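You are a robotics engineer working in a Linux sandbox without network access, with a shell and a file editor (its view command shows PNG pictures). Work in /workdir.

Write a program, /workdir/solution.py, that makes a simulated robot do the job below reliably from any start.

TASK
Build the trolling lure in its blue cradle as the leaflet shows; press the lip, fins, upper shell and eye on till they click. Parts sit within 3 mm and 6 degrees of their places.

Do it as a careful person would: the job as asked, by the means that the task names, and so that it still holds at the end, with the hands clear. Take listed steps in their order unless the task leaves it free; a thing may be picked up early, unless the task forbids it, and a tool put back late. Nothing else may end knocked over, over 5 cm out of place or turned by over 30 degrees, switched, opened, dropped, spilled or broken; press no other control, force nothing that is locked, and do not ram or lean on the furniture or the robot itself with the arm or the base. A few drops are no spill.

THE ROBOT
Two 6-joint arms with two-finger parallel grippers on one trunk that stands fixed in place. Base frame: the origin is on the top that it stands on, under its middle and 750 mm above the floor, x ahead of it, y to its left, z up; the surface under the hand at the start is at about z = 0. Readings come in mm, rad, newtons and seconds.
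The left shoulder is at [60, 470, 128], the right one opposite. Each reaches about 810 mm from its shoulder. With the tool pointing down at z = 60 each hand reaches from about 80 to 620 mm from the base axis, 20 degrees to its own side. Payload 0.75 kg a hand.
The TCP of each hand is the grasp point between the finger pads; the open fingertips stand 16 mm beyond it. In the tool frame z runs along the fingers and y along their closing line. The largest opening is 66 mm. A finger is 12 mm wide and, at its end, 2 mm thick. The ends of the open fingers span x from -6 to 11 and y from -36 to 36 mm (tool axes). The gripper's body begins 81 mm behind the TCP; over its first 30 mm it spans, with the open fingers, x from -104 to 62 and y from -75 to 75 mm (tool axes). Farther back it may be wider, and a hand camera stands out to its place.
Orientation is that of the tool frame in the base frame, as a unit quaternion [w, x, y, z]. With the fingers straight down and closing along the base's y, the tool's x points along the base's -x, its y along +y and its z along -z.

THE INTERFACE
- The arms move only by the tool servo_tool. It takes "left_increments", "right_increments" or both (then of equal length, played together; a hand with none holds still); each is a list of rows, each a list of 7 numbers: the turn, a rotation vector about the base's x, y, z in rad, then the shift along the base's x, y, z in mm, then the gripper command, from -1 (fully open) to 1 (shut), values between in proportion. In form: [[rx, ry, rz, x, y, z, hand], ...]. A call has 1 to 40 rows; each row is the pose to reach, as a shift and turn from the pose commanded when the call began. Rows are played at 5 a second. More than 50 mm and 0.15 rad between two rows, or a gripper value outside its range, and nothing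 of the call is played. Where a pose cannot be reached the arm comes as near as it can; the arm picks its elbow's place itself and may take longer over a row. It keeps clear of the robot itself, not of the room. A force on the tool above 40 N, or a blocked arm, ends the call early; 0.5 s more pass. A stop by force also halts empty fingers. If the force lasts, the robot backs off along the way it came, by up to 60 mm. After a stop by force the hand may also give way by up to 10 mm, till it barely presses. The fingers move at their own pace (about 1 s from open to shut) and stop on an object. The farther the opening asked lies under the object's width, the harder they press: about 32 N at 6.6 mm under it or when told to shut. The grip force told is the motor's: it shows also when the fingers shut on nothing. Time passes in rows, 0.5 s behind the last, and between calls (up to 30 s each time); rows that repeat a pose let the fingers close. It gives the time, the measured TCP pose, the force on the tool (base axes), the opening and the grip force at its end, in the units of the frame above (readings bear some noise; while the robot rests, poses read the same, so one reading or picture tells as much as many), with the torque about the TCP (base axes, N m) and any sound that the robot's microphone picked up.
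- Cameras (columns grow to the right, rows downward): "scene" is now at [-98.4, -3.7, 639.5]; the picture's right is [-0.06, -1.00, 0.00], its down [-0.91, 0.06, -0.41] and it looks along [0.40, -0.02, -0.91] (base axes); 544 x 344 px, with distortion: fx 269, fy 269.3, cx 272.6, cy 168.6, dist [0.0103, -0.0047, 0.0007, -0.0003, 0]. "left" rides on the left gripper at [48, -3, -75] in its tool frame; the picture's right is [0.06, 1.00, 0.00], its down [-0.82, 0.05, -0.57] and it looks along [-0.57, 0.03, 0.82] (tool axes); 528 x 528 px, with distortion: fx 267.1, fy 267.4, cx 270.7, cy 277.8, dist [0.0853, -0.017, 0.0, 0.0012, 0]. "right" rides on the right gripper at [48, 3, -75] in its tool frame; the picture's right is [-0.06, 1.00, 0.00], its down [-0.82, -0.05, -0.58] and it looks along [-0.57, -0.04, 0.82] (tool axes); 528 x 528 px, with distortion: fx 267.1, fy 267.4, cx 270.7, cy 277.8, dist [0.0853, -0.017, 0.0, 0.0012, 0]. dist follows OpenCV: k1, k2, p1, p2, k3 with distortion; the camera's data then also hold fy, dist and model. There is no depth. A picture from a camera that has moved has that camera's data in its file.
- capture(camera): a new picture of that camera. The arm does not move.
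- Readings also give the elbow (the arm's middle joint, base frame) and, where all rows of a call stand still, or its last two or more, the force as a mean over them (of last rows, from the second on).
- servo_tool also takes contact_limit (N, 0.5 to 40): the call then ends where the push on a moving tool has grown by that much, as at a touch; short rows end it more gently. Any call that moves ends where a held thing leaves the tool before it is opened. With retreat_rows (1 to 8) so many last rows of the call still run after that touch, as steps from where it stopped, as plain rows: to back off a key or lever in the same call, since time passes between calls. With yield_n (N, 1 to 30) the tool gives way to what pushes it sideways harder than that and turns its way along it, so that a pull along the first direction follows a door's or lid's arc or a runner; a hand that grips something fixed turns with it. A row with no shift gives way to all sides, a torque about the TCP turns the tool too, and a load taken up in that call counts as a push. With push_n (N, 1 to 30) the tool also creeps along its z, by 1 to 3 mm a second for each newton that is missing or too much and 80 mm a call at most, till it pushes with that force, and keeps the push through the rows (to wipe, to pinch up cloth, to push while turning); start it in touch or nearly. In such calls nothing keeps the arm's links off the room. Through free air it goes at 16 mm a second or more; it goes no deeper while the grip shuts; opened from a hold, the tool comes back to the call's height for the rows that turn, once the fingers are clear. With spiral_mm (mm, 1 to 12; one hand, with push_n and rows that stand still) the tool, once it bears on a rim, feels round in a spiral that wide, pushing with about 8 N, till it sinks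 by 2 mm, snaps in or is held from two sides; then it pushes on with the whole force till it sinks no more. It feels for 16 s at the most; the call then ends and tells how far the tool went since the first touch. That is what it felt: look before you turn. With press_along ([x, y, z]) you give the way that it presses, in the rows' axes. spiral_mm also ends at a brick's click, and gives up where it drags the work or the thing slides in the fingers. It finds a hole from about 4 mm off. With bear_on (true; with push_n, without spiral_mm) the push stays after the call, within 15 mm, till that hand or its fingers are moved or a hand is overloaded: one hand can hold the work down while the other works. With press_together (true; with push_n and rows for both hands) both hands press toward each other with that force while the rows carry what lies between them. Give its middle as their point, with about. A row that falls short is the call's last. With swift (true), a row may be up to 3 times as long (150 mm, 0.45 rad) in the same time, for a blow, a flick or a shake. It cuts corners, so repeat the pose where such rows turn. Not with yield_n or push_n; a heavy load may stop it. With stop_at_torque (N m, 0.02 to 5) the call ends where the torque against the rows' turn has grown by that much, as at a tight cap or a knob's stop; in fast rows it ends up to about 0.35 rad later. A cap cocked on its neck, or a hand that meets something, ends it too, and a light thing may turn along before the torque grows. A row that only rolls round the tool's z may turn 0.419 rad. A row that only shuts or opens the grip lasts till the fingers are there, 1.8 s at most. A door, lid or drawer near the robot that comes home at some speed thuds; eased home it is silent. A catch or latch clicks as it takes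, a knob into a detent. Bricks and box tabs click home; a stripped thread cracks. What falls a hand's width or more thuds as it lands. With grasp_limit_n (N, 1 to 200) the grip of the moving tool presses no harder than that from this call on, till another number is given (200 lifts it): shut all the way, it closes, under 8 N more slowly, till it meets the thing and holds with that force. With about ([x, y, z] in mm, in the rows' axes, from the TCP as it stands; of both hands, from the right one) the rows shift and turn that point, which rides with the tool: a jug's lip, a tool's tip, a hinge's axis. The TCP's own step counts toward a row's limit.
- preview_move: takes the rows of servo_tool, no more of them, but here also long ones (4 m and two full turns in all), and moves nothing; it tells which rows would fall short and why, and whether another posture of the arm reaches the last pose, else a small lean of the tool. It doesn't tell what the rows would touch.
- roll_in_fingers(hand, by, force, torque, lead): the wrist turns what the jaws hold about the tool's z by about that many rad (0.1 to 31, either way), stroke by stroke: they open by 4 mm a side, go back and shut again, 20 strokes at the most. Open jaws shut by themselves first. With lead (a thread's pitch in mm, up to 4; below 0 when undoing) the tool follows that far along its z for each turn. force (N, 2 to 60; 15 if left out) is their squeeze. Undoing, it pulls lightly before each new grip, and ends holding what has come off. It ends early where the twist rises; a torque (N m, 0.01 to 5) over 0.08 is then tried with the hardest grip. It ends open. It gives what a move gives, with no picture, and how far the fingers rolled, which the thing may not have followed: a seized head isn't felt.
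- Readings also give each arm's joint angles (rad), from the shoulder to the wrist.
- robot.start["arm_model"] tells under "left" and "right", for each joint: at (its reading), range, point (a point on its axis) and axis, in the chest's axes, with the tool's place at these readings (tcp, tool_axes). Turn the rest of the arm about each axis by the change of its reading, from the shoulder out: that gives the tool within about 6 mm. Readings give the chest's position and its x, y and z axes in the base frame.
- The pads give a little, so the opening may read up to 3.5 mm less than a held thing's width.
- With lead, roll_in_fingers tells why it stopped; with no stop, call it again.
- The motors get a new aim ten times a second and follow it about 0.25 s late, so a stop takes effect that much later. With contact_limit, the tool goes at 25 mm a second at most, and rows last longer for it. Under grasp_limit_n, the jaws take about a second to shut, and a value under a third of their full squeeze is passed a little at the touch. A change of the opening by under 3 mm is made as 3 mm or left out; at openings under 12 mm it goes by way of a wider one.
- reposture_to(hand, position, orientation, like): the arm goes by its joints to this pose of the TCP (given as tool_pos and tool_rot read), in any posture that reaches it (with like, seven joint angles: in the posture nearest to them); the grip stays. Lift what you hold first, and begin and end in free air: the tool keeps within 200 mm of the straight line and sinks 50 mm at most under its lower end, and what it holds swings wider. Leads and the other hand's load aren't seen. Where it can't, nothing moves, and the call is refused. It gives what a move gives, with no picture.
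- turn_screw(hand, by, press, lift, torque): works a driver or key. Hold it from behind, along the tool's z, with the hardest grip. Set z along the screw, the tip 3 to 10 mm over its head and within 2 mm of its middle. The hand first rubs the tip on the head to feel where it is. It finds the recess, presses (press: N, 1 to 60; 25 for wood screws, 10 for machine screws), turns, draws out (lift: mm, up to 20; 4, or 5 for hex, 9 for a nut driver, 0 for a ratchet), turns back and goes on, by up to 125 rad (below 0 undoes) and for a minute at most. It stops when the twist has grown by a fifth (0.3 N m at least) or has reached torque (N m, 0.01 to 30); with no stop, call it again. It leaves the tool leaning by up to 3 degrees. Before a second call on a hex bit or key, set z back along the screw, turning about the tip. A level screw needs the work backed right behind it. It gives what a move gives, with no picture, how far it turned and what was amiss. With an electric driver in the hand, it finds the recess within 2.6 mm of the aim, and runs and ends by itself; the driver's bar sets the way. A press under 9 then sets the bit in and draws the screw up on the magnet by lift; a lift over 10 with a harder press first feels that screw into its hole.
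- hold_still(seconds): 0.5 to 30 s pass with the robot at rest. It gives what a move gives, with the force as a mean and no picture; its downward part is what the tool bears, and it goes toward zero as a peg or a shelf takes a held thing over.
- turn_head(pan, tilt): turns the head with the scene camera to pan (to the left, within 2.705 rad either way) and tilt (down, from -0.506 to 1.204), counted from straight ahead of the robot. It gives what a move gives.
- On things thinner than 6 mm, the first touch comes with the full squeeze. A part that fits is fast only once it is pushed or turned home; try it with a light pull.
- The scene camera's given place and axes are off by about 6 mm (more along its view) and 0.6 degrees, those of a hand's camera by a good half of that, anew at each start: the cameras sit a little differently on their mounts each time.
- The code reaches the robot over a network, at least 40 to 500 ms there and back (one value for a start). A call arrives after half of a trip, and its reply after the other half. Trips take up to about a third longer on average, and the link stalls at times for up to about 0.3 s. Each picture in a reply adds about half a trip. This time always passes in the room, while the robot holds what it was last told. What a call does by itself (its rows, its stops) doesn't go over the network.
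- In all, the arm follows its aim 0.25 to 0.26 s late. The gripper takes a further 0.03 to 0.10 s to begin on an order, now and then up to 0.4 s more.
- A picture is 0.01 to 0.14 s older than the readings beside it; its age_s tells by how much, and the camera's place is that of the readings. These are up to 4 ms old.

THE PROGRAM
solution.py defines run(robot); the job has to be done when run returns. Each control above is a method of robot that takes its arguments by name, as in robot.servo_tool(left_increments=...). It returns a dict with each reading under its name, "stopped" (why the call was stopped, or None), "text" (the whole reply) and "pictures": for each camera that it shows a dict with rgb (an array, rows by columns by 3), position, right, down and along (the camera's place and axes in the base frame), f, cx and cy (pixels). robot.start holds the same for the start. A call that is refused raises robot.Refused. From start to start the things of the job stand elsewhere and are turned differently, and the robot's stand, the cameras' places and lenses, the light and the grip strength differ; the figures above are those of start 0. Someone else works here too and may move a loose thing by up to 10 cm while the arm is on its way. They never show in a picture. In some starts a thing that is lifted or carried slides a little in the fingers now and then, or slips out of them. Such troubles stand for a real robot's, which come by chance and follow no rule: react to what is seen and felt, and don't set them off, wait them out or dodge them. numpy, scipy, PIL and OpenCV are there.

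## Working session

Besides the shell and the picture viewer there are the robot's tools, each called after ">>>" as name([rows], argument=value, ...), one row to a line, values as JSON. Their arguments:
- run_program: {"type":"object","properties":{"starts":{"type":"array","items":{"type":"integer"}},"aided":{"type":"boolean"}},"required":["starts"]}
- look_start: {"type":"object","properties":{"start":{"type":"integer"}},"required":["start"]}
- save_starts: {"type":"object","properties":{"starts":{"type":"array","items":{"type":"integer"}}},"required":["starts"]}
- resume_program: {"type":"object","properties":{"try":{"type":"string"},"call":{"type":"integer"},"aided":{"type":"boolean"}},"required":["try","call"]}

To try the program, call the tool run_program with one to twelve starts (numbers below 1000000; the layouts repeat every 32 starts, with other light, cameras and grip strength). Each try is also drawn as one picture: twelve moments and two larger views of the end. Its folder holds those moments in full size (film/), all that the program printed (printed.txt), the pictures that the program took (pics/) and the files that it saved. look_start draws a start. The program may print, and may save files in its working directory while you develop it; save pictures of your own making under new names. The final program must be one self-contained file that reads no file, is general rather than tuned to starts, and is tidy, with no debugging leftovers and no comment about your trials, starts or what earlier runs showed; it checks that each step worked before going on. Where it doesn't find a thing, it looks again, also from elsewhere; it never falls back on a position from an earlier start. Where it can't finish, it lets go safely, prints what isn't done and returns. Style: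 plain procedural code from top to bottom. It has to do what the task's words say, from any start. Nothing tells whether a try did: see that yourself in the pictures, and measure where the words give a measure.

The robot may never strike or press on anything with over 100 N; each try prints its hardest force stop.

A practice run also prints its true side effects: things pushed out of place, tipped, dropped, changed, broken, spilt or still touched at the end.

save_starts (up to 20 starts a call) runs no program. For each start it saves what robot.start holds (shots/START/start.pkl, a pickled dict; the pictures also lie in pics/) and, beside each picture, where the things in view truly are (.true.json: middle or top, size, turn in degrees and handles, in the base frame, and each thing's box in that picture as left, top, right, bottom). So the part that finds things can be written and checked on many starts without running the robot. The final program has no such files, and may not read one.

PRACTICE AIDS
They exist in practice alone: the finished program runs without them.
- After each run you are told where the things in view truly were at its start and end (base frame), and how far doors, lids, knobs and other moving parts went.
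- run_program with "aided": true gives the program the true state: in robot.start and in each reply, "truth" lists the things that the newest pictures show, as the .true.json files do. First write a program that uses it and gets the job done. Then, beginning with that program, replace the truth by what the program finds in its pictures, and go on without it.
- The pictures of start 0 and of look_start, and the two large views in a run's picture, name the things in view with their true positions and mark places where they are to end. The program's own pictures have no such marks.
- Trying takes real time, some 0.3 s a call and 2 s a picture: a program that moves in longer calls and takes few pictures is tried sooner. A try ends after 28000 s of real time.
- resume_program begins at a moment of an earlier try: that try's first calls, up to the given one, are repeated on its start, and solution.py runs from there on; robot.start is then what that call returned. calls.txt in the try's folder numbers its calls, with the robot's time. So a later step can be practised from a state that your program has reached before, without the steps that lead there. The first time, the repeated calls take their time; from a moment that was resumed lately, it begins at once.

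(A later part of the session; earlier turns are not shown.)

```bash
cd /workdir; ls; wc -l src/*.py; cat src/a_frames.py src/b_arm.py
```

```text
EL.pkl
EL2.pkl
EL3.pkl
V.pkl
__pycache__
an1.py
an2.py
an3.py
an4.py
an5.py
an6.py
an7.py
ba.py
ba2.py
ba3.py
ba4.py
build.py
dev.py
dome.pkl
e1.py
e2.py
e3.py
ed.py
exp.py
fixmark.py
geo.py
grid.pkl
harness.py
hv.py
lib.py
mont.py
old
pics
plot.py
runs
shots
sm.py
solution.py
src
start0
t1.py
t10.py
t11.py
t12.py
t13.py
t14.py
t15.py
t16.py
t17.py
t18.py
t19.py
t2.py
t20.py
t21.py
t22.py
t23.py
t24.py
t25.py
t26.py
t27.py
t28.py
t29.py
t3.py
t30.py
t31.py
t32.py
t33.py
t34.py
t35.py
t36.py
t37.py
t38.py
t39.py
t4.py
t40.py
t41.py
t42.py
t5.py
t6.py
t7.py
t8.py
t9.py
tex.pkl
v
   85 src/a_frames.py
  269 src/b_arm.py
  283 src/c_sight.py
  187 src/d_parts.py
  216 src/e_room.py
  299 src/f_finding.py
  162 src/g_grasps.py
  327 src/h_handling.py
  134 src/i_job.py
 1962 total
"""Builds the trolling lure in its cradle.

Lengths are in mm, angles in rad. Poses are 4 x 4 matrices in the mat's frame (origin under the
mat's middle, x away from the robot, y toward the cradle's nose, z up from the table) unless they
are called readings, which are in the robot's base frame.
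"""
import cv2
import numpy as np
from scipy.spatial import ConvexHull, cKDTree
from scipy.spatial.transform import Rotation

HANDS = ('left', 'right')
OTHER = {'left': 'right', 'right': 'left'}
UP = np.array([0.0, 0.0, 1.0])
DOWN = np.diag([-1.0, 1.0, -1.0])


# ---------------------------------------------------------------- frames

def unit(v):
    v = np.asarray(v, float)
    return v / (np.linalg.norm(v, axis=-1, keepdims=True) + 1e-12)


def spin(axis, angle):
    """Rotation matrices about x, y or z (axis 0, 1 or 2)."""
    i, j = (axis + 1) % 3, (axis + 2) % 3
    R = np.zeros(np.shape(angle) + (3, 3))
    R[..., axis, axis] = 1
    R[..., i, i] = R[..., j, j] = np.cos(angle)
    R[..., j, i] = np.sin(angle)
    R[..., i, j] = -np.sin(angle)
    return R


def turn(vector):
    vector = np.asarray(vector, float)
    return Rotation.from_rotvec(vector.reshape(-1, 3)).as_matrix().reshape(vector.shape + (3,))


def turn_vector(R):
    return Rotation.from_matrix(R.reshape(-1, 3, 3)).as_rotvec().reshape(R.shape[:-1])


def pose(place=(0, 0, 0), R=np.eye(3)):
    place = np.asarray(place, float)
    T = np.zeros(np.broadcast_shapes(place.shape[:-1], R.shape[:-2]) + (4, 4))
    T[..., :3, :3], T[..., :3, 3], T[..., 3, 3] = R, place, 1
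    return T


def inverse(T):
    return np.linalg.inv(T)


def nudged(T, step):
    """T turned by step[:3] and shifted by step[3:], both in its own axes."""
    return T @ pose(step[..., 3:], turn(step[..., :3]))


def gap(A, B):
    """The step that nudges A to B."""
    D = inverse(A) @ B
    return np.concatenate([turn_vector(D[..., :3, :3]), D[..., :3, 3]], -1)


def shifted(T, by):
    return pose(by) @ T


def carry(T, points):
    return points @ np.swapaxes(T[..., :3, :3], -1, -2) + T[..., None, :3, 3]


def displaced(T, step):
    """T turned about its own origin by step[:3] and shifted by step[3:], both in the outer axes."""
    return pose(T[..., :3, 3] + step[..., 3:], turn(step[..., :3]) @ T[..., :3, :3])


def displacement(A, B):
    return np.concatenate([turn_vector(B[..., :3, :3] @ inverse(A[..., :3, :3])), B[..., :3, 3] - A[..., :3, 3]], -1)


def box(*ranges):
    return np.stack(np.meshgrid(*ranges), -1).reshape(-1, 3).astype(float)


# ---------------------------------------------------------------- the arms

JOINT_LOW = np.array([-2.9, -1.2, 0.3, -1.5, 0.4, -2.9])
JOINT_HIGH = np.array([2.9, 1.35, 2.7, 1.5, 2.12, 2.9])
FRICTION_BAND = np.array([2.8, 18.0, 8.5, 1.5, 4.0, 1.5]) / 1000
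# The tool's own frame has the axes of the reading and its origin between the fingers' ends.
FINGER_ENDS = np.array([4.2, 0.0, 16.0])
# How far off each may be: joint zeros, sag, the base on the mat, the camera on its mount, the fingers.
CALIBRATION_SPREAD = np.array([.03] * 6 + [.015] * 3 + [.005, .005, .02, 10, 10, 2] + [.006] * 3 + [3] * 3
                              + [.7, 2, .7])
STIFFNESS = np.array([145.0, 245.0, 340.0, 55.0, 100.0, 40.0]) * 1000      # N mm per rad
SIDE_FRICTION = 6.0      # N that the joints' friction may feign sideways
POSE_NOISE = np.array([.0012] * 3 + [.2] * 3)
ARMS = {}


def read_pose(reply, hand):
    w, x, y, z = reply[hand + '_tool_rot']
    return pose(reply[hand + '_tool_pos'], Rotation.from_quat([x, y, z, w]).as_matrix())


def forward(hand, q):
    """The reading that belongs to these joint angles."""
    upper, fore, tool = ARMS[hand]['links']
    A = spin(2, q[..., 0]) @ spin(1, q[..., 1])
    B = A @ spin(1, q[..., 2])
    R = B @ spin(2, q[..., 3]) @ spin(1, q[..., 4]) @ spin(2, q[..., 5])
    return pose(ARMS[hand]['shoulder'] + upper * A[..., 2] + fore * B[..., 2] + tool * R[..., 2], R)


def backward(hand, reading):
    """The joint angles of a reading; out of reach, the elbow comes out straight."""
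    upper, fore, tool = ARMS[hand]['links']
    wrist = reading[..., :3, 3] - tool * reading[..., :3, 2] - ARMS[hand]['shoulder']
    waist = np.arctan2(wrist[..., 1], wrist[..., 0])
    bend = np.arccos(np.clip(((wrist ** 2).sum(-1) - upper ** 2 - fore ** 2) / (2 * upper * fore), -1, 1))
    lean = (np.arctan2(np.hypot(wrist[..., 0], wrist[..., 1]), wrist[..., 2])
            - np.arctan2(fore * np.sin(bend), upper + fore * np.cos(bend)))
    W = spin(1, -lean - bend) @ spin(2, -waist) @ reading[..., :3, :3]
    return np.stack([waist, lean, bend, np.arctan2(W[..., 1, 2], W[..., 0, 2]),
                     np.arccos(np.clip(W[..., 2, 2], -1, 1)), np.arctan2(W[..., 2, 1], -W[..., 2, 0])], -1)


def joint_errors(q, calibration):
    errors = calibration[..., :6] + 0 * q
    upper, fore = np.sin(q[..., 1]), np.sin(q[..., 1] + q[..., 2])
    errors[..., 1] += calibration[..., 6] * upper + calibration[..., 7] * fore
    errors[..., 2] += calibration[..., 8] * fore
    return errors


def base_pose(hand, calibration):
    """Takes the base frame to the mat's frame, with corrections about the hand's shoulder."""
    pivot = pose(ARMS[hand]['shoulder'])
    return ARMS[hand]['base'] @ nudged(pivot, calibration[..., 9:15]) @ inverse(pivot)


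def true_pose(hand, q, calibration):
    return (base_pose(hand, calibration) @ forward(hand, q + joint_errors(q, calibration))
            @ pose(FINGER_ENDS + calibration[..., 21:]))


def lens_pose(hand, q, calibration):
    return true_pose(hand, q, calibration) @ nudged(ARMS[hand]['mount'], calibration[..., 15:21])


def tool(hand):
    """Where the hand truly is."""
    return true_pose(hand, ARMS[hand]['q'], ARMS[hand]['calibration'])


def shoulder(hand):
    return (ARMS[hand]['base'] @ pose(ARMS[hand]['shoulder']))[:3, 3]


def joints_for(hand, T):
    calibration = ARMS[hand]['calibration']
    q = backward(hand, inverse(base_pose(hand, calibration)) @ T @ pose(-FINGER_ENDS - calibration[21:]))
    return q - joint_errors(q, calibration)


def joint_room(hand, T):
    """How far the joints stay from their limits at T; below zero it is out of reach."""
    q = joints_for(hand, T)
    return np.minimum(q - JOINT_LOW, JOINT_HIGH - q).min(-1)


def slopes(function, x, size):
    """The value of a function of many rows at x, and its derivatives along the last axis."""
    values = function(x + np.vstack([0 * size, np.diag(size)]))
    return values[0], np.moveaxis(values[1:] - values[0], 0, -1) / size


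def calibrate(hand):
    """Fits the arm's errors to all that its camera has told about its own place."""
    arm = ARMS[hand]
    q, seen, certainty = (np.array(column) for column in zip(*arm['sightings']))
    x = arm['calibration']
    for attempt in range(3):
        miss, J = slopes(lambda c: gap(seen, lens_pose(hand, q, c[:, None])), x, CALIBRATION_SPREAD / 100)
        surprise = np.einsum('ni,nij,nj->n', miss, certainty, miss)
        W = certainty / (1 + surprise / 12)[:, None, None] if attempt else certainty
        H = np.einsum('nia,nij,njb->ab', J, W, J, optimize=True) + np.diag(CALIBRATION_SPREAD ** -2)
        g = np.einsum('nia,nij,nj->a', J, W, miss, optimize=True) + x / CALIBRATION_SPREAD ** 2
        H[15:21, 15:21] += arm['mount certainty']
        g[15:21] += arm['mount certainty'] @ (x[15:21] - arm['mount error'])
        x = x - np.linalg.solve(H, g)
    arm['calibration'], arm['doubt'] = x, np.linalg.inv(H)


def meet_arms(robot):
    for hand in HANDS:
        model = robot.start['arm_model'][hand]
        points = np.array([model['point'][k] for k in (1, 3, 5)] + [model['tcp']])
        reading = read_pose(robot.start, hand)
        ARMS[hand] = {
            'shoulder': points[0] + robot.start['chest position'],
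            'links': np.linalg.norm(np.diff(points, axis=0), axis=1),
            'mount': inverse(reading @ pose(FINGER_ENDS)) @ picture_pose(robot.start['pictures'][hand]),
            'base': pose(), 'calibration': np.zeros(24), 'doubt': np.diag(CALIBRATION_SPREAD ** 2),
            'mount error': np.zeros(6), 'mount certainty': np.zeros((6, 6)), 'sightings': [],
            'slack': np.zeros(6), 'force': np.zeros(3), 'grip': -1.0, 'width': robot.start[hand + '_gripper_width']}
        ARMS[hand]['q'] = backward(hand, reading)


# ---------------------------------------------------------------- moving
#
# Each joint rests somewhere inside a band of friction about its command. 'slack' follows how far
# the command is ahead of the joint, so that a move can take up that play.

def note_reply(reply, hand=None, commanded=0.0):
    for side in HANDS:
        arm = ARMS[side]
        q = backward(side, read_pose(reply, side))
        arm['slack'] = arm['slack'] + (commanded if side == hand else 0) - (q - arm['q'])
        arm['q'], arm['width'] = q, reply[side + '_gripper_width']
        arm['force'] = arm['base'][:3, :3] @ reply[side + '_ft_force']
        if not touches(side):
            arm['slack'] = np.clip(arm['slack'], -FRICTION_BAND, FRICTION_BAND)
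    for part in PARTS:
        if part['hand']:
            part['pose'] = tool(part['hand']) @ part['in hand']
    heard = reply.get('heard') or ''
    WORLD['clicks'] += heard.count('snap') + heard.count('click')
    return reply


def touches(hand):
    """Whether the hand bears down harder than the joints' friction can feign."""
    return ARMS[hand]['force'][2] > 5


def play(robot, hand, path, hold=1, **options):
    """Commands a path of readings, which begins at the present command."""
    arm = ARMS[hand]
    aim = arm['q'] + arm['slack']
    start = forward(hand, aim)
    path = np.concatenate([path] + [path[-1:]] * hold)
    rows = np.c_[turn_vector(path[:, :3, :3] @ start[:3, :3].T).round(5),
                 (path[:, :3, 3] - start[:3, 3]).round(3), np.full(len(path), arm['grip'])]
    reply = robot.servo_tool(**{hand + '_increments': rows.tolist()}, **options)
    note_reply(reply, hand, backward(hand, path[-1]) - aim)
    if reply['stopped']:
        arm['slack'] = np.zeros(6)
    return reply


def slide(robot, hand, by, pace=4.0, hold=1, **options):
    """Shifts the command along a line, without turning it."""
    arm = ARMS[hand]
    by = np.asarray(by, float) @ base_pose(hand, arm['calibration'])[:3, :3]
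    count = int(np.clip(np.ceil(np.linalg.norm(by) / pace), 1, 40 - hold))
    path = shifted(forward(hand, arm['q'] + arm['slack']), np.outer(np.arange(1, count + 1) / count, by))
    return play(robot, hand, path, hold, **options)


def move(robot, hand, T, pace=30.0):
    """Goes to T along a straight line, with the wrist turning the way its joints allow."""
    arm = ARMS[hand]
    goal = joints_for(hand, T)
    while True:
        aim = arm['q'] + arm['slack']
        ahead = np.clip(arm['slack'] + 3 * (goal - arm['q']), -FRICTION_BAND, FRICTION_BAND)
        ends = forward(hand, np.array([aim, goal + ahead]))
        line = ends[1, :3, 3] - ends[0, :3, 3]
        swing = turn_vector(forward(hand, np.linspace(aim, goal, 21)[1:])[:, :3, :3]
                            @ inverse(forward(hand, np.linspace(aim, goal, 21)[:-1])[:, :3, :3]))
        count = int(max(np.linalg.norm(line) / pace, 20 * np.linalg.norm(swing, axis=1).max() / 0.11)) + 2
        share = np.arange(1, count + 1) / count
        share = (share - 0.25 * np.sin(2 * np.pi * share) / (2 * np.pi))[:38, None]
        path = forward(hand, aim + share * (goal + ahead - aim))
        path[:, :3, 3] = ends[0, :3, 3] + share * line
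        reply = play(robot, hand, path, 2)
        if reply['stopped'] or count <= 38:
            return reply


def tool_slopes(hand):
    """How the tool turns and shifts with each joint."""
    arm, T = ARMS[hand], tool(hand)
    return slopes(lambda q: displacement(T, true_pose(hand, q, arm['calibration'])), arm['q'], np.full(6, 1e-4))[1]


def shift_command(hand, wanted):
    """The shift of the command that takes up the joints' play and then moves the tool as wanted."""
    J = tool_slopes(hand)
    to_joints, by = np.linalg.inv(J)[:, 3:], np.array(wanted, float)
    for _ in range(60):
        ahead = ARMS[hand]['slack'] + to_joints @ by
        by += 0.4 * (wanted - J[3:] @ (ahead - np.clip(ahead, -FRICTION_BAND, FRICTION_BAND)))
    return by


def step_to(robot, hand, place, point=(0, 0, 0)):
    """One careful step that brings a point of the tool's frame to a place nearby."""
    return slide(robot, hand, shift_command(hand, place - (tool(hand) @ pose(point))[:3, 3]), hold=2)


def settle(robot, hand, T, point=(0, 0, 0), within=0.3, angle=0.02):
    """Brings the tool from nearby to T, most exactly at one point of it; tells whether it got there."""
    for _ in range(3):
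        if np.linalg.norm(gap(tool(hand), T)[:3]) > angle:
            move(robot, hand, T, 8.0)
    place = (T @ pose(point))[:3, 3]
    for _ in range(8):
        miss = place - (tool(hand) @ pose(point))[:3, 3]
        if np.hypot(miss[0], miss[1]) < within and abs(miss[2]) < 2 * within:
            return True
        step_to(robot, hand, place, point)
    return False


def bear(robot, hand, force):
    """Shifts the command by what the joints must give for the tool to press with this force."""
    arm = ARMS[hand]
    lacking = force + arm['force']
    lacking[:2] *= max(1 - SIDE_FRICTION / (np.linalg.norm(lacking[:2]) + 1e-6), 0)
    give = 0.85 * lacking @ tool_slopes(hand)[3:] / STIFFNESS
    return play(robot, hand, forward(hand, arm['q'] + arm['slack'] + np.outer((0.35, 0.7, 1), give)), 3)


def sink(robot, hand, bottom, force=7):
    """Goes straight down to a height, unless the tool comes to bear on something with this force."""
    for _ in range(10):
        left = tool(hand)[2, 3] - bottom
        if left < 0.6 or ARMS[hand]['force'][2] > force:
            break
        slide(robot, hand, shift_command(hand, -np.clip(left, 1.2, 2.5) * UP), hold=2)


def feel(robot, hand):
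    """Feels round for a hole with what the hand holds."""
    arm = ARMS[hand]
    note_reply(robot.servo_tool(**{hand + '_increments': [[0, 0, 0, 0, 0, 0, arm['grip']]] * 3},
                                push_n=5, spiral_mm=3, press_along=[0, 0, -1]))
    arm['slack'] = -arm['force'] @ tool_slopes(hand)[3:] / STIFFNESS
    bear(robot, hand, -3 * UP)


def aim_grip(hand, width):
    """Sets the opening that the hand's next move takes on."""
    ARMS[hand]['grip'] = float(np.clip(1 - width / 33, -1, 1))


def open_to(robot, hand, width):
    aim_grip(hand, width)
    slide(robot, hand, (0, 0, 0), hold=2)
```

```bash
cd /workdir; cat src/c_sight.py src/d_parts.py
```

```text
# ---------------------------------------------------------------- the kit's fixed parts

BRIGHT, DARK, LINE, EITHER = 1, -1, 0, 2      # what an edge has on its inner side
MAT_HALF, MAT_TOP = np.array([145.0, 310.0]), 10.0
# Flat tops as x, y, length along x, length along y, height.
PLATE = (-72, 3, 83.5, 245.5, 21.7)
CRADLE = pose((-72, 1.9, 44.2))      # where the lure lies in it
HOLDERS = ([(-105, y, 23, 23, 16) for y in (270, 220)] + [(-53, y, 21, 21, 16) for y in (270, 220)]
           + [(8, y, 18.6, 18.6, 20.8) for y in (270, 220, 170)] + [(22, y, 17, 18, 20.3) for y in (100, 38, -24)]
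           + [(28, -120.8, 14, 38, 21.8), (28, -150.8, 14, 14, 24), (28, -231.7, 12, 12, 20)]
           + [(x, y, 16, 16, 22.5) for x, y in ((-24, -260.7), (-75, -197.3), (-105, -262.6))]
           + [(x, y, 12, 12, 18) for x, y in ((-45, -257.6), (-55, -189.8), (-105, -237.7))])
POSTS = ([(-71, y, 12, 6, 41.5) for y in (111.5, -107.4)]
         + [(-72 + side * out, y, 7, 8, 40) for y, out in ((78, 26.1), (24, 30), (-36, 25.7), (-88, 17.3))
            for side in (-1, 1)])


def kit_edges():
    """Points on the kit's edges: place, outward direction, brighter side (0: a line), warm or cold."""
    rows = []
    tops = ([(top, 1, 1) for top in HOLDERS] + [(top, 1, 0) for top in POSTS]
            + [(PLATE, 1, -1), ((0, 0, *2 * MAT_HALF, MAT_TOP), -1, 0)])
    for (x, y, *size, z), bright, warm in tops:
        for axis in (0, 1):
            length = size[1 - axis]
            for along in np.linspace(-1, 1, int(max(3, min(length / 3, length / 8 + 6)))) * (length / 2 - 1.8):
                for out in (np.eye(3)[axis], -np.eye(3)[axis]):
                    rows.append([*(x, y, z) + out * size[axis] / 2 + along * np.eye(3)[1 - axis], *out, bright, warm])
    for x in np.arange(-135, 140, 20):
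        for y in np.arange(-290, 300, 20):
            if abs(x - PLATE[0]) > 50 or abs(y - PLATE[1]) > 135:
                rows += [[x, y + 10, MAT_TOP, 1, 0, 0, 0, 0], [x + 10, y, MAT_TOP, 0, 1, 0, 0, 0]]
    rows = np.array(rows)
    return rows[:, :3], rows[:, 3:6], rows[:, 6], rows[:, 7]


KIT_POINTS, KIT_OUTWARD, KIT_BRIGHT, KIT_WARM = kit_edges()


# ---------------------------------------------------------------- pictures

def picture_pose(picture):
    u, _, v = np.linalg.svd(np.array([picture['right'], picture['down'], picture['along']], float).T)
    return pose(picture['position'], u @ v)


def make_view(picture, T):
    rgb = np.asarray(picture['rgb'])
    white = cv2.GaussianBlur(np.log(rgb.min(2) + np.float32(12)), (0, 0), 0.8)
    glint = cv2.morphologyEx(white, cv2.MORPH_TOPHAT, np.ones((11, 11)))
    return {'rgb': rgb, 'glint': np.clip(400 * (glint - 0.2), 0, 255).astype(np.uint8), 'pose': T, 'free': np.ones(rgb.shape[:2], np.uint8),
            'smooth': cv2.GaussianBlur(rgb.astype(np.uint16) * 64, (0, 0), 0.7),
            'focal': np.array([picture['f'], picture.get('fy', picture['f'])]),
            'centre': np.array([picture['cx'], picture['cy']]),
            'dist': np.array(picture.get('dist', [0.0] * 5), float)}


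def project(view, points, T=None):
    seen = carry(inverse(view['pose'] if T is None else T), points)
    x, y = (seen[..., k] / np.maximum(seen[..., 2], 1.0) for k in (0, 1))
    r2 = np.minimum(x * x + y * y, 3.0)
    k1, k2, p1, p2, k3 = view['dist']
    radial = 1 + r2 * (k1 + r2 * (k2 + r2 * k3))
    return np.stack([x * radial + 2 * p1 * x * y + p2 * (r2 + 2 * x * x),
                     y * radial + 2 * p2 * x * y + p1 * (r2 + 2 * y * y)], -1) * view['focal'] + view['centre']


def rays(view, pixels):
    flat = (np.asarray(pixels, float).reshape(-1, 1, 2) - view['centre']) / view['focal']
    flat = cv2.undistortPoints(flat, np.eye(3), view['dist']).reshape(-1, 2)
    return unit(np.c_[flat, np.ones(len(flat))]) @ view['pose'][:3, :3].T


def on_level(view, pixels, height):
    eye, along = view['pose'][:3, 3], rays(view, pixels)
    return eye + along * ((height - eye[2]) / np.minimum(along[:, 2], -1e-3))[:, None]


def sample(image, pixels, smooth=True):
    """The image at these pixels, and zero outside it."""
    flat = pixels.astype(np.float32).reshape(-1, 2)
    grid = np.resize(flat, (len(flat) // 1024 + 1, 1024, 2))
    values = cv2.remap(image, grid, None, cv2.INTER_LINEAR if smooth else cv2.INTER_NEAREST)
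    return values.reshape(-1, *image.shape[2:])[:len(flat)].reshape(pixels.shape[:-1] + image.shape[2:])


def blot(mask, view, points, grow):
    """Clears the mask where the hull of these points shows."""
    points = points[carry(inverse(view['pose']), points)[:, 2] > 0]
    if len(points) > 2:
        hull = cv2.convexHull(np.clip(project(view, points), -3000, 3000).round().astype(np.int32))
        cv2.fillConvexPoly(mask, hull, 0)
        cv2.polylines(mask, [hull], True, 0, grow)


def without(view, parts, grow=3):
    """The view, less what these parts cover."""
    free = view['free'].copy()
    for part in parts:
        for piece in SHAPES[part['kind']][0]:
            blot(free, view, carry(part['pose'], piece), grow)
    return dict(view, free=free)


def image_normals(view, points, along, outward):
    """Where edge points show, and the direction across the edge in the picture, pointing outward."""
    at, ahead, out = (project(view, points + step) for step in (0, 0.2 * along, 0.2 * outward))
    normal = unit((ahead - at)[:, ::-1] * [1, -1])
    return at, normal * np.where((normal * (out - at)).sum(1) < 0, -1, 1)[:, None]


def colours(view, pixels):
    return sample(view['smooth'], pixels) / np.float32(64)


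def contrast(inside, outside, bright, tint):
    """How well the colours on two sides suit a kind of edge. Without a tint the strongest channel counts."""
    step = inside.max(-1) - outside.max(-1) if tint is None else (inside - outside) @ np.float32(tint)
    return np.where(bright == EITHER, np.sqrt(np.square(inside - outside).mean(-1)), step * bright)


def find_edges(view, at, normal, bright, reach, tint=None):
    """The nearest strong edges or lines across the given pixels, and how much each counts."""
    steps = np.arange(-reach - 2.5, reach + 2.51, 0.5)
    aside = normal[:, ::-1] * [1, -1] * np.where(bright == LINE, 4.0, 1.0)[:, None]
    profile = sum(colours(view, (at + k * aside)[:, None] + steps[:, None] * normal[:, None])
                  for k in (-1, -0.5, 0, 0.5, 1)) / 5
    profile *= 60 / (profile.mean((1, 2), keepdims=True) + 12)
    value = profile.max(-1)
    strength = np.where(bright[:, None] == LINE, value[:, 4:-4] - (value[:, :-8] + value[:, 8:]) / 2,
                        contrast(profile[:, 2:-6], profile[:, 6:-2], bright[:, None], tint))
    before, here, after = strength[:, :-2], strength[:, 1:-1], strength[:, 2:]
    score = np.where((here >= before) & (here >= after), here, 0) * np.exp(-(steps[5:-5] / reach) ** 2)
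    best = np.arange(len(at)), score.argmax(1)
    before, here, after = before[best], here[best], after[best]
    offset = steps[5:-5][best[1]] + np.clip((before - after) / np.minimum(before - 2 * here + after, -1e-6) / 4, -.5, .5)
    weight = np.where(bright == LINE, np.clip((here - 1) / 6, 0, 0.5) * (here < 25), np.clip((here - 4) / 15, 0, 1))
    return at + normal * offset[:, None], weight * (score[best] > 0)


def fit_camera(view, edges, expected, doubt, reaches):
    """Moves the view till the edges lie on those in its picture; tells how sure that is and the share found."""
    prior = np.linalg.inv(doubt)
    for reach in reaches:
        at, normal = image_normals(view, *edges[:3])
        use = (sample(view['free'], at, False) > 0) & ((edges[3] != LINE) | (reach < 5))
        if use.sum() < 12:
            return np.zeros((6, 6)), 0.0, 0.0
        points, normal, bright = edges[0][use], normal[use], edges[3][use]
        found, weight = find_edges(view, at[use], normal, bright, reach)
        for _ in range(3):
            miss, J = slopes(lambda d: ((project(view, points, nudged(view['pose'], d)) - found) * normal).sum(-1),
                             np.zeros(6), POSE_NOISE / 10)
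            W = weight / (1 + (4 * miss / reach) ** 2) ** 2 * 8 / reach
            H = J.T @ (J * W[:, None])
            view['pose'] = nudged(view['pose'], -np.linalg.solve(
                H + prior, J.T @ (W * miss) + prior @ gap(expected, view['pose'])))
    agree = (weight / (1 + (miss / 0.7) ** 2))[bright != LINE].sum()
    return H, agree, agree / max((bright != LINE).sum(), 1)


def rough_camera_poses(view, count=6):
    """Turns of the camera that bring the wooden and blue edges near those in the picture."""
    at, normal = image_normals(view, KIT_POINTS, np.cross(UP, KIT_OUTWARD), KIT_OUTWARD)
    use = (KIT_WARM != 0) & (np.abs(at - view['centre']).max(1) < 290)
    warmth = cv2.GaussianBlur(view['rgb'][..., 0].astype(np.float32) - view['rgb'][..., 2], (0, 0), 3)
    rise = np.dstack([cv2.Sobel(warmth, cv2.CV_32F, *k) * view['free'] for k in ((1, 0), (0, 1))])
    J = slopes(lambda d: project(view, KIT_POINTS[use], view['pose'] @ pose(R=turn(d))), np.zeros(3), np.full(3, .01))[1]
    angles = np.radians(np.arange(-8.8, 8.9, 0.8))
    turns = np.stack(np.meshgrid(angles, angles, angles[1::2]), -1).reshape(-1, 3)
    fall = -(sample(rise, at[use] + np.einsum('nca,ka->knc', J, turns), False) * normal[use]).sum(-1)
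    score = np.tanh(fall * KIT_WARM[use] / 25).sum(1)
    best = []
    for _ in range(count):
        best.append(turns[score.argmax()])
        score[np.abs(turns - best[-1]).max(1) < 0.03] = -np.inf
    return view['pose'] @ pose(R=turn(best))


def loosened(certainty):
    """The certainty of a camera's pose, allowing for what no model of the arm holds."""
    noise = np.diag(POSE_NOISE ** 2)
    return np.linalg.inv(np.linalg.inv(certainty + np.linalg.inv(noise) / 1e4) + noise)


def look(robot, hand):
    """A picture of the hand's camera with its true pose. Each one improves the arm's calibration."""
    arm = ARMS[hand]
    picture, q = robot.capture(camera=hand)['pictures'][hand], arm['q']
    expected = lens_pose(hand, q, arm['calibration'])
    view = make_view(picture, expected)
    view['hand'], view['tool'] = hand, inverse(nudged(arm['mount'], arm['calibration'][15:21]))
    mask_fingers(view, arm['width'])
    for block in hand_blocks(ARMS[OTHER[hand]]['width']):
        blot(view['free'], view, carry(tool(OTHER[hand]), block), 5)
    free, view = view['free'], without(view, PARTS, 7)
    J = slopes(lambda c: gap(expected, lens_pose(hand, q, c)), arm['calibration'], CALIBRATION_SPREAD / 100)[1]
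    doubt = J @ arm['doubt'] @ J.T + np.diag(POSE_NOISE ** 2)
    edges = KIT_POINTS, np.cross(UP, KIT_OUTWARD), KIT_OUTWARD, KIT_BRIGHT
    blur = np.sqrt(np.trace(doubt[:3, :3]) + np.trace(doubt[3:, 3:]) / expected[2, 3] ** 2) * view['focal'][0]
    fits = []
    for start in [expected] + (list(rough_camera_poses(view)) if blur > 6 else []):
        view['pose'] = start
        reaches = (12, 8, 5, 3, 2) if blur > 3 else (4, 3, 2)
        fits.append((*fit_camera(view, edges, expected, doubt, reaches), view['pose']))
    certainty, agree, view['share'], view['pose'] = max(fits, key=lambda fit: fit[1])
    if blur > 3 and (agree < 50 or view['share'] < 0.45):
        view['pose'] = expected
    elif agree > 15:
        arm['sightings'].append((q, view['pose'], loosened(certainty)))
        calibrate(hand)
    return dict(view, free=free)


def mask_fingers(view, width):
    """Leaves out of the view's free part what the camera's own fingers hide, and the picture's rim."""
    view['free'][:6] = view['free'][-6:] = view['free'][:, :6] = view['free'][:, -6:] = 0
    for block in hand_blocks(width, [FINGER_BLOCKS[0], box((-28, 20), (6, 85), (-53, -80))])[:4]:
        blot(view['free'], dict(view, pose=inverse(view['tool'])), block,
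             6 if ARMS[view['hand']]['mount certainty'].any() else 30)


FINGER_BLOCKS = [np.vstack([box((-5.3, 5.5), (0, 1), 0), box((-24, 16.5), (5, 24), -53)]),
                 box((-28, 20), (6, 40), (-53, -97))]
BODY_BLOCKS = [box((-35, 30), (-75, 75), (-97, -130)), box((-108, -35), (-52, 52), (-97, -135)),
               box((30, 62), (-25, 25), (-82, -120)), box((-45, 45), (-45, 45), (-130, -220))]


def hand_blocks(width, finger=FINGER_BLOCKS):
    return [(block + [0, width / 2, 0]) * [1, side, 1] for block in finger for side in (1, -1)] + BODY_BLOCKS


def finger_edges(width):
    """The fingers' outline as their own camera sees it."""
    rows = []
    for side in (1, -1):
        rows += [[5.5 + .207 * back, side * (width / 2 - .7 + .432 * back), -back, .207, side * .432, -1, 1, side, 0]
                 for back in np.arange(3, 32, 2)]
        if width > 8:
            rows += [[-5.25 - .349 * back, side * (width / 2 + .098 * back), -back, -.349, 0, -1, 0, -side, 0]
                     for back in np.arange(2, 36, 3)]
            rows += [[x, side * width / 2, 0, 1, 0, 0, 0, -side, 0] for x in np.arange(-4, 4, 1.5)]
    rows = np.array(rows)
    return rows[:, :3], rows[:, 3:6], rows[:, 6:], -np.ones(len(rows))


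def measure_fingers(view, hand):
    """Learns from a picture of the empty fingers where their camera sits; tells the share of them found."""
    arm = ARMS[hand]
    expected = inverse(view['tool'])
    doubt = arm['doubt'][15:21, 15:21] + np.diag(POSE_NOISE ** 2)
    view = dict(view, pose=expected, free=np.ones_like(view['free']))
    certainty, _, share = fit_camera(view, finger_edges(arm['width']), expected, doubt, (10, 6, 4, 3, 2))
    if share > 0.5:
        certainty = loosened(certainty)
        total = arm['mount certainty'] + certainty
        arm['mount error'] += np.linalg.solve(total, certainty @ (gap(arm['mount'], view['pose']) - arm['mount error']))
        arm['mount certainty'] = total
        calibrate(hand)
    return share


def find_mat(picture):
    """The mat's pose in the base frame, from the blue cradle in a scene picture, or None."""
    view = make_view(picture, picture_pose(picture))
    xs, ys = np.arange(-50, 700, 2.0), np.arange(-500, 500, 2.0)
    ground = np.stack([*np.meshgrid(xs, ys, indexing='ij'), np.full((len(xs), len(ys)), PLATE[4])], -1)
    rgb = sample(view['rgb'], project(view, ground.reshape(-1, 3))).reshape(ground.shape).astype(np.float32)
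    blue = cv2.GaussianBlur((rgb[..., 2] - rgb[..., 0]) / (rgb.sum(2) + 30), (0, 0), 1)
    blue -= np.median(blue[rgb.sum(2) > 0])
    fits = []
    for level in (0.06, 0.09, 0.12, 0.15):
        mask = cv2.morphologyEx((blue > level).astype(np.uint8), cv2.MORPH_CLOSE, np.ones((7, 7)))
        for outline in cv2.findContours(mask, cv2.RETR_EXTERNAL, cv2.CHAIN_APPROX_SIMPLE)[0]:
            (column, row), size, angle = cv2.minAreaRect(outline)
            fits.append((np.abs(2 * np.sort(size) - PLATE[2:4]).sum(), row, column, angle + 90 * (size[1] > size[0])))
    if not fits or min(fits)[0] > 35:
        return None
    _, row, column, angle = min(fits)
    yaw = -np.radians((angle + 90) % 180 - 90)
    return pose((xs[0] + 2 * row, ys[0] + 2 * column, 0), spin(2, yaw)) @ pose((-PLATE[0], -PLATE[1], 0))


# ---------------------------------------------------------------- the parts
#
# A part is a union of convex pieces, given by their corners. The lure's frame lies in the middle of
# the face between its shells, with y toward the nose and x toward the back.

def prism(corners, half):
    return np.array([(x, y, z) for x, y in corners for z in (-half, half)], float)


def lathe(profile, count=20):
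    """A body of revolution about z from (radius, height) pairs."""
    angle = np.arange(count) * 2 * np.pi / count
    grow = 2 / (1 + np.cos(np.pi / count))
    return np.vstack([np.c_[grow * r * np.cos(angle), grow * r * np.sin(angle), np.full(count, z)] for r, z in profile])


def circle(x, y, z, radius, bright, facing=1):
    """Edge points on a circle. Each has a place, an outward direction, the way its face looks and its inner side."""
    angle = np.arange(16) * np.pi / 8
    out = np.c_[np.cos(angle), np.sin(angle), 0 * angle]
    return np.c_[[x, y, z] + radius * out, out, np.tile([0, 0, facing, bright], (16, 1))]


def on_both_ends(z, radius):
    return np.vstack([circle(0, 0, side * z, radius, EITHER, side) for side in (1, -1)])


def border(corners, z, bright, spacing=4):
    """Edge points round a counter-clockwise polygon."""
    rows = []
    for a, b in zip(np.array(corners, float), np.roll(corners, -1, 0)):
        count = int(np.linalg.norm(b - a) / spacing) + 1
        rows += [[*a + (b - a) * (k + 0.5) / count, z, *unit([b[1] - a[1], a[0] - b[0], 0]), *UP, bright]
                 for k in range(count)]
    return np.array(rows)


def lip_rim():
    """Both edges of the lip's narrow rim, which catches the light."""
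    half = [(0, 7)] + [(y, z) for z, y in LIP_PADDLE]
    rows = border([(y, -z) for y, z in half] + half[::-1], 0, BRIGHT, 1.5)
    return np.array([[1.5 * side, y, z, side, 0, 0, 0, out_y, out_z, BRIGHT]
                     for y, z, _, out_y, out_z in rows[:, :5] for side in (1, -1)])


SHELL_WIDTHS = [(-106.2, 11.1), (-79, 16.4), (-54, 20.7), (-29, 24.3), (-10, 26.1), (10, 26.9), (34, 27.4), (52, 26.8),
                (66, 25.6), (81, 22.3), (93, 17.9), (101, 12.8), (106.2, 8.3)]
SHELL_RIM = [(w, y) for y, w in SHELL_WIDTHS] + [(-w, y) for y, w in SHELL_WIDTHS[::-1]]


def on_dome(x, y):
    """The point of the upper shell's outside over (x, y)."""
    width = np.interp(y, *np.transpose(SHELL_WIDTHS))
    rise = np.maximum(1 - np.abs(x / (width - 0.6)) ** 2.8, 0) ** (1 / 2.8)
    return np.stack(np.broadcast_arrays(x, y, rise * (0.68 * width + 0.5)), -1)


ACROSS = np.outer((-1, 1), (1, .997, .98, .95, .9, .82, .72, .6, .45, .27, .1)).ravel()
DOME = np.vstack([on_dome((w - 0.6) * ACROSS, y) for y, w in SHELL_WIDTHS])


def stripe_marks():
    """The edges of the upper shell's black stripes."""
    rows = []
    for centre, width in ((-80.3, 9.8), (-57, 10), (-31.5, 10.1), (-4, 10.5), (23.5, 10.6), (48.9, 10.7)):
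        x = np.interp(centre + 2, *np.transpose(SHELL_WIDTHS)) * np.array([-.72, -.6, -.2, 0, .3, .6])
        for side, bend in ((-1, (4.9, 3.7, .8, 0, -1.25, -3.2)), (1, (-1.4, -.9, -.1, 0, .15, .2))):
            y = centre + side * width / 2 + np.array(bend)
            outward = side * unit(np.c_[-np.gradient(y, x), 1 + 0 * x, 0 * x])
            rows.append(np.c_[on_dome(x, y), outward, np.tile([*UP, DARK], (len(x), 1))])
    return np.vstack(rows)


SEATS = {
    'lead': [pose((-10, 40, 0)), pose((-10, 16, 0))],
    'brass': [pose((-9, -8, 0)), pose((-7, -30, 0))],
    'ball': [pose((11, y, 0)) for y in (60, 34, 8)],
    'swivel': [pose((2, 90, 0)), pose((-11, 64, 0), spin(2, np.pi / 2)), pose((-5, -52, 0), spin(2, np.pi / 2))],
    'lip': [pose((-9, 83, 0), spin(2, np.radians(40)))],
    'belly fin': [pose((-5, -74, 0))], 'back fin': [pose((13, -24, 0))], 'tail fin': [pose((0, -95, 0))],
    'upper shell': [pose()], 'eye': [pose((6, 80, 16))]}
HOLES = {'lead': 6.7, 'brass': 5.7, 'ball': 7.0, 'belly fin': 4.7, 'back fin': 4.7, 'tail fin': 4.7}
PEG = lathe([(3.7, -6), (4.5, -5.2), (4.5, 5.2), (3.7, 6)])
PEG_ENDS = on_both_ends(5.5, 4.2)
LIP_PADDLE = [(7, 16.5), (15.8, 24.5), (17.4, 36), (17.2, 41), (15, 45.6), (11.5, 48.4), (7, 49.5)]
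TAIL_HALF = [(0, -13.3), (4.6, -13.3), (18.3, -33.3), (18.9, -35.5), (17.8, -38.2), (14.8, -39.6), (0, -35.8)]
RED, GREEN, YELLOW, AMBER, GREY = (1, -1, 0), (-.8, 1.3, -.5), (.5, .5, -1), (1.2, -.6, -.6), (.33, .34, .33)
# pieces; the mix of colours that sets the part off, and its side of the outline; edges on its top
SHAPES = {
    'lower shell': ([DOME * [1, 1, -1]], GREY, None, np.vstack(
        [border(SHELL_RIM, 0, BRIGHT)] + [circle(*T[:3, 3], r, DARK) for kind, r in HOLES.items() for T in SEATS[kind]]
        + [border(carry(T, box((-5.3, 5.3), (-6.4, 6.4), 0))[[0, 1, 3, 2], :2], 0, DARK) for T in SEATS['swivel']]
        + [border(carry(SEATS['lip'][0], box((-1.7, 1.7), (-.2, 13), 0))[[0, 1, 3, 2], :2], 0, DARK)])),
    'upper shell': ([DOME], YELLOW, BRIGHT, np.vstack([stripe_marks(), circle(6, 80, 16, 3.2, EITHER)])),
    'lead': ([lathe([(5.4, -11), (6.5, -9.9), (6.5, 9.9), (5.4, 11)])], GREY, EITHER,
             np.vstack([on_both_ends(11, 5.4), on_both_ends(9.9, 6.5)])),
    'brass': ([lathe([(4.5, -10), (5.5, -9), (5.5, 9), (4.5, 10)])], YELLOW, BRIGHT,
              np.vstack([on_both_ends(10, 4.5), on_both_ends(9, 5.5)])),
    'ball': ([lathe([(6.04 * np.sin(a), 6.04 * np.cos(a)) for a in np.linspace(0, np.pi, 11)])], GREY, EITHER, None),
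    'swivel': ([lathe([(3.6, -6), (4.7, -4), (5, 0), (4.7, 4), (3.6, 6)]) @ spin(0, np.pi / 2),
                lathe([(1.2, 6), (1.2, 18)], 8) @ spin(0, np.pi / 2),
                lathe([(5, -1), (5.7, -.7), (6, 0), (5.7, .7), (5, 1)]) + [0, 23, 0]], GREY, EITHER,
               on_both_ends(0, 4) + 23 * np.eye(10)[1]),
    'lip': ([box((-1.5, 1.5), (0, 17), (-7, 7)),
             np.array([(x, y, side * z) for z, y in LIP_PADDLE for side in (-1, 1) for x in (-1.5, 1.5)])],
            GREY, EITHER, lip_rim()),
    'belly fin': ([PEG, box((-14.5, 0), (-4.5, 4.5), (-1.5, 1.5)),
                   prism([(-15.5, 7.2), (-11.3, -19.5), (-21.5, -21), (-23.5, -20.1), (-30.4, -8.5), (-30.8, -5.5),
                          (-29.4, -3.4)], 1.5)], RED, BRIGHT, PEG_ENDS),
    'back fin': ([PEG, box((0, 14), (-4.5, 4.5), (-1.5, 1.5)),
                  prism([(14.9, 23.7), (30.5, 15.7), (32.5, 13.7), (33.2, 11), (25.3, -22.8), (23.7, -25.6), (21, -27),
                         (10.5, -29.9)], 1.5)], GREEN, BRIGHT, PEG_ENDS),
    'tail fin': ([PEG, box((-4.5, 4.5), (-14, 0), (-1.5, 1.5)), prism(TAIL_HALF, 1.5),
                  prism(TAIL_HALF, 1.5) * [-1, 1, 1]], RED, BRIGHT, PEG_ENDS),
    'eye': ([lathe([(6.4, 0), (7, 1), (7, 4.5), (6, 7), (4, 8.5), (0, 9.3)]), lathe([(3, -5), (3, 0)])],
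            AMBER, BRIGHT, circle(0, 0, 8.8, 3.2, DARK))}


def under_face(view, points):
    """Which points the lower shell's face hides."""
    eye, points = carry(inverse(view['face']), view['pose'][None, :3, 3]), carry(inverse(view['face']), points)
    x, y, _ = (points + (eye - points) * (points[:, 2] / (points[:, 2] - eye[:, 2]))[:, None]).T
    return (points[:, 2] < 0.5) & (np.abs(x) < np.interp(y, *np.transpose(SHELL_WIDTHS), left=0, right=0))


def silhouette(kind, view, T):
    """Points of the part on its outline in a view, with their pixels, outward normals and kinds of edge."""
    pieces, _, bright, marks = SHAPES[kind]
    points, at, normal, hulls, owner = [], [], [], [], []
    for number, piece in enumerate(pieces if bright else []):
        pixels = project(view, carry(T, piece))
        order = cv2.convexHull(pixels.astype(np.float32), returnPoints=False).ravel()
        order = np.append(order, order[0])
        sides = np.diff(pixels[order], axis=0)
        length = np.r_[0, np.cumsum(np.linalg.norm(sides, axis=1))]
        count = int(np.clip(length[-1] / 3, 12, 120))
        walk = np.interp((np.arange(count) + 0.5) / count * length[-1], length, np.arange(len(length)))
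        side, share = walk.astype(int), (walk % 1)[:, None]
        outward = unit(sides[:, ::-1] * [1, -1])
        points.append(piece[order[side]] * (1 - share) + piece[order[side + 1]] * share)
        normal.append(outward[side])
        owner.append(np.full(count, number))
        hulls.append((outward, (outward * pixels[order[:-1]]).sum(1)))
    rows = np.zeros((0, 8))
    if bright:
        points, normal, owner = np.vstack(points), np.vstack(normal), np.concatenate(owner)
        at = project(view, carry(T, points))
        shown = np.all([((at + 1.5 * normal) @ outward.T - level).max(1) > 0 for outward, level in hulls], axis=0)
        rows = np.c_[points, at, normal, np.full(len(at), bright)][shown]
    if marks is not None:
        outward, facing = marks[:, 3:6] @ T[:3, :3].T, marks[:, 6:9] @ T[:3, :3].T
        at, normal = image_normals(view, carry(T, marks[:, :3]), np.cross(facing, outward), outward)
        shown = (facing @ unit(view['pose'][:3, 3] - T[:3, 3]) > 0.25) & (facing[:, 2] > 0.3)
        rows = np.vstack([rows, np.c_[marks[:, :3], at, normal, marks[:, 9]][shown]])
    rows = rows[sample(view['free'], rows[:, 3:5], False) > 0]
    if 'face' in view:
        rows = rows[~under_face(view, carry(T, rows[:, :3]))]
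    return rows[:, :3], rows[:, 3:5], rows[:, 5:7], rows[:, 7]


def fit_part(kind, views, T, spread, reaches=(6, 4, 3, 2, 2), expected=None):
    """The part's pose that best fits its edges in the views, and the share of them that was found.

    spread tells how far it may be from the expected pose: about and along the mat's axes, or as a covariance."""
    expected = T if expected is None else expected
    prior = np.linalg.inv(np.diag(np.square(spread)) if np.ndim(spread) == 1 else spread)
    share = 0.0
    for reach in reaches:
        terms = []
        for view in views:
            points, at, normal, bright = silhouette(kind, view, T)
            if len(points) > 3:
                terms.append((view, points, normal, *find_edges(view, at, normal, bright, reach, SHAPES[kind][1])))
        if not terms:
            return T, 0.0
        weight = np.concatenate([term[4] for term in terms])
        for _ in range(2):
            miss, J = slopes(lambda d: np.hstack([
                ((project(view, carry(displaced(T, d), points)) - found) * normal).sum(-1)
                for view, points, normal, found, _ in terms]), np.zeros(6), POSE_NOISE / 10)
            W = weight / (1 + (3 * miss / reach) ** 2) ** 2 * 4 / reach ** 2
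            T = displaced(T, -np.linalg.solve(J.T @ (J * W[:, None]) + prior,
                                              J.T @ (W * miss) + prior @ displacement(expected, T)))
        share = (weight / (1 + (miss / 0.9) ** 2)).mean()
    return T, share
```

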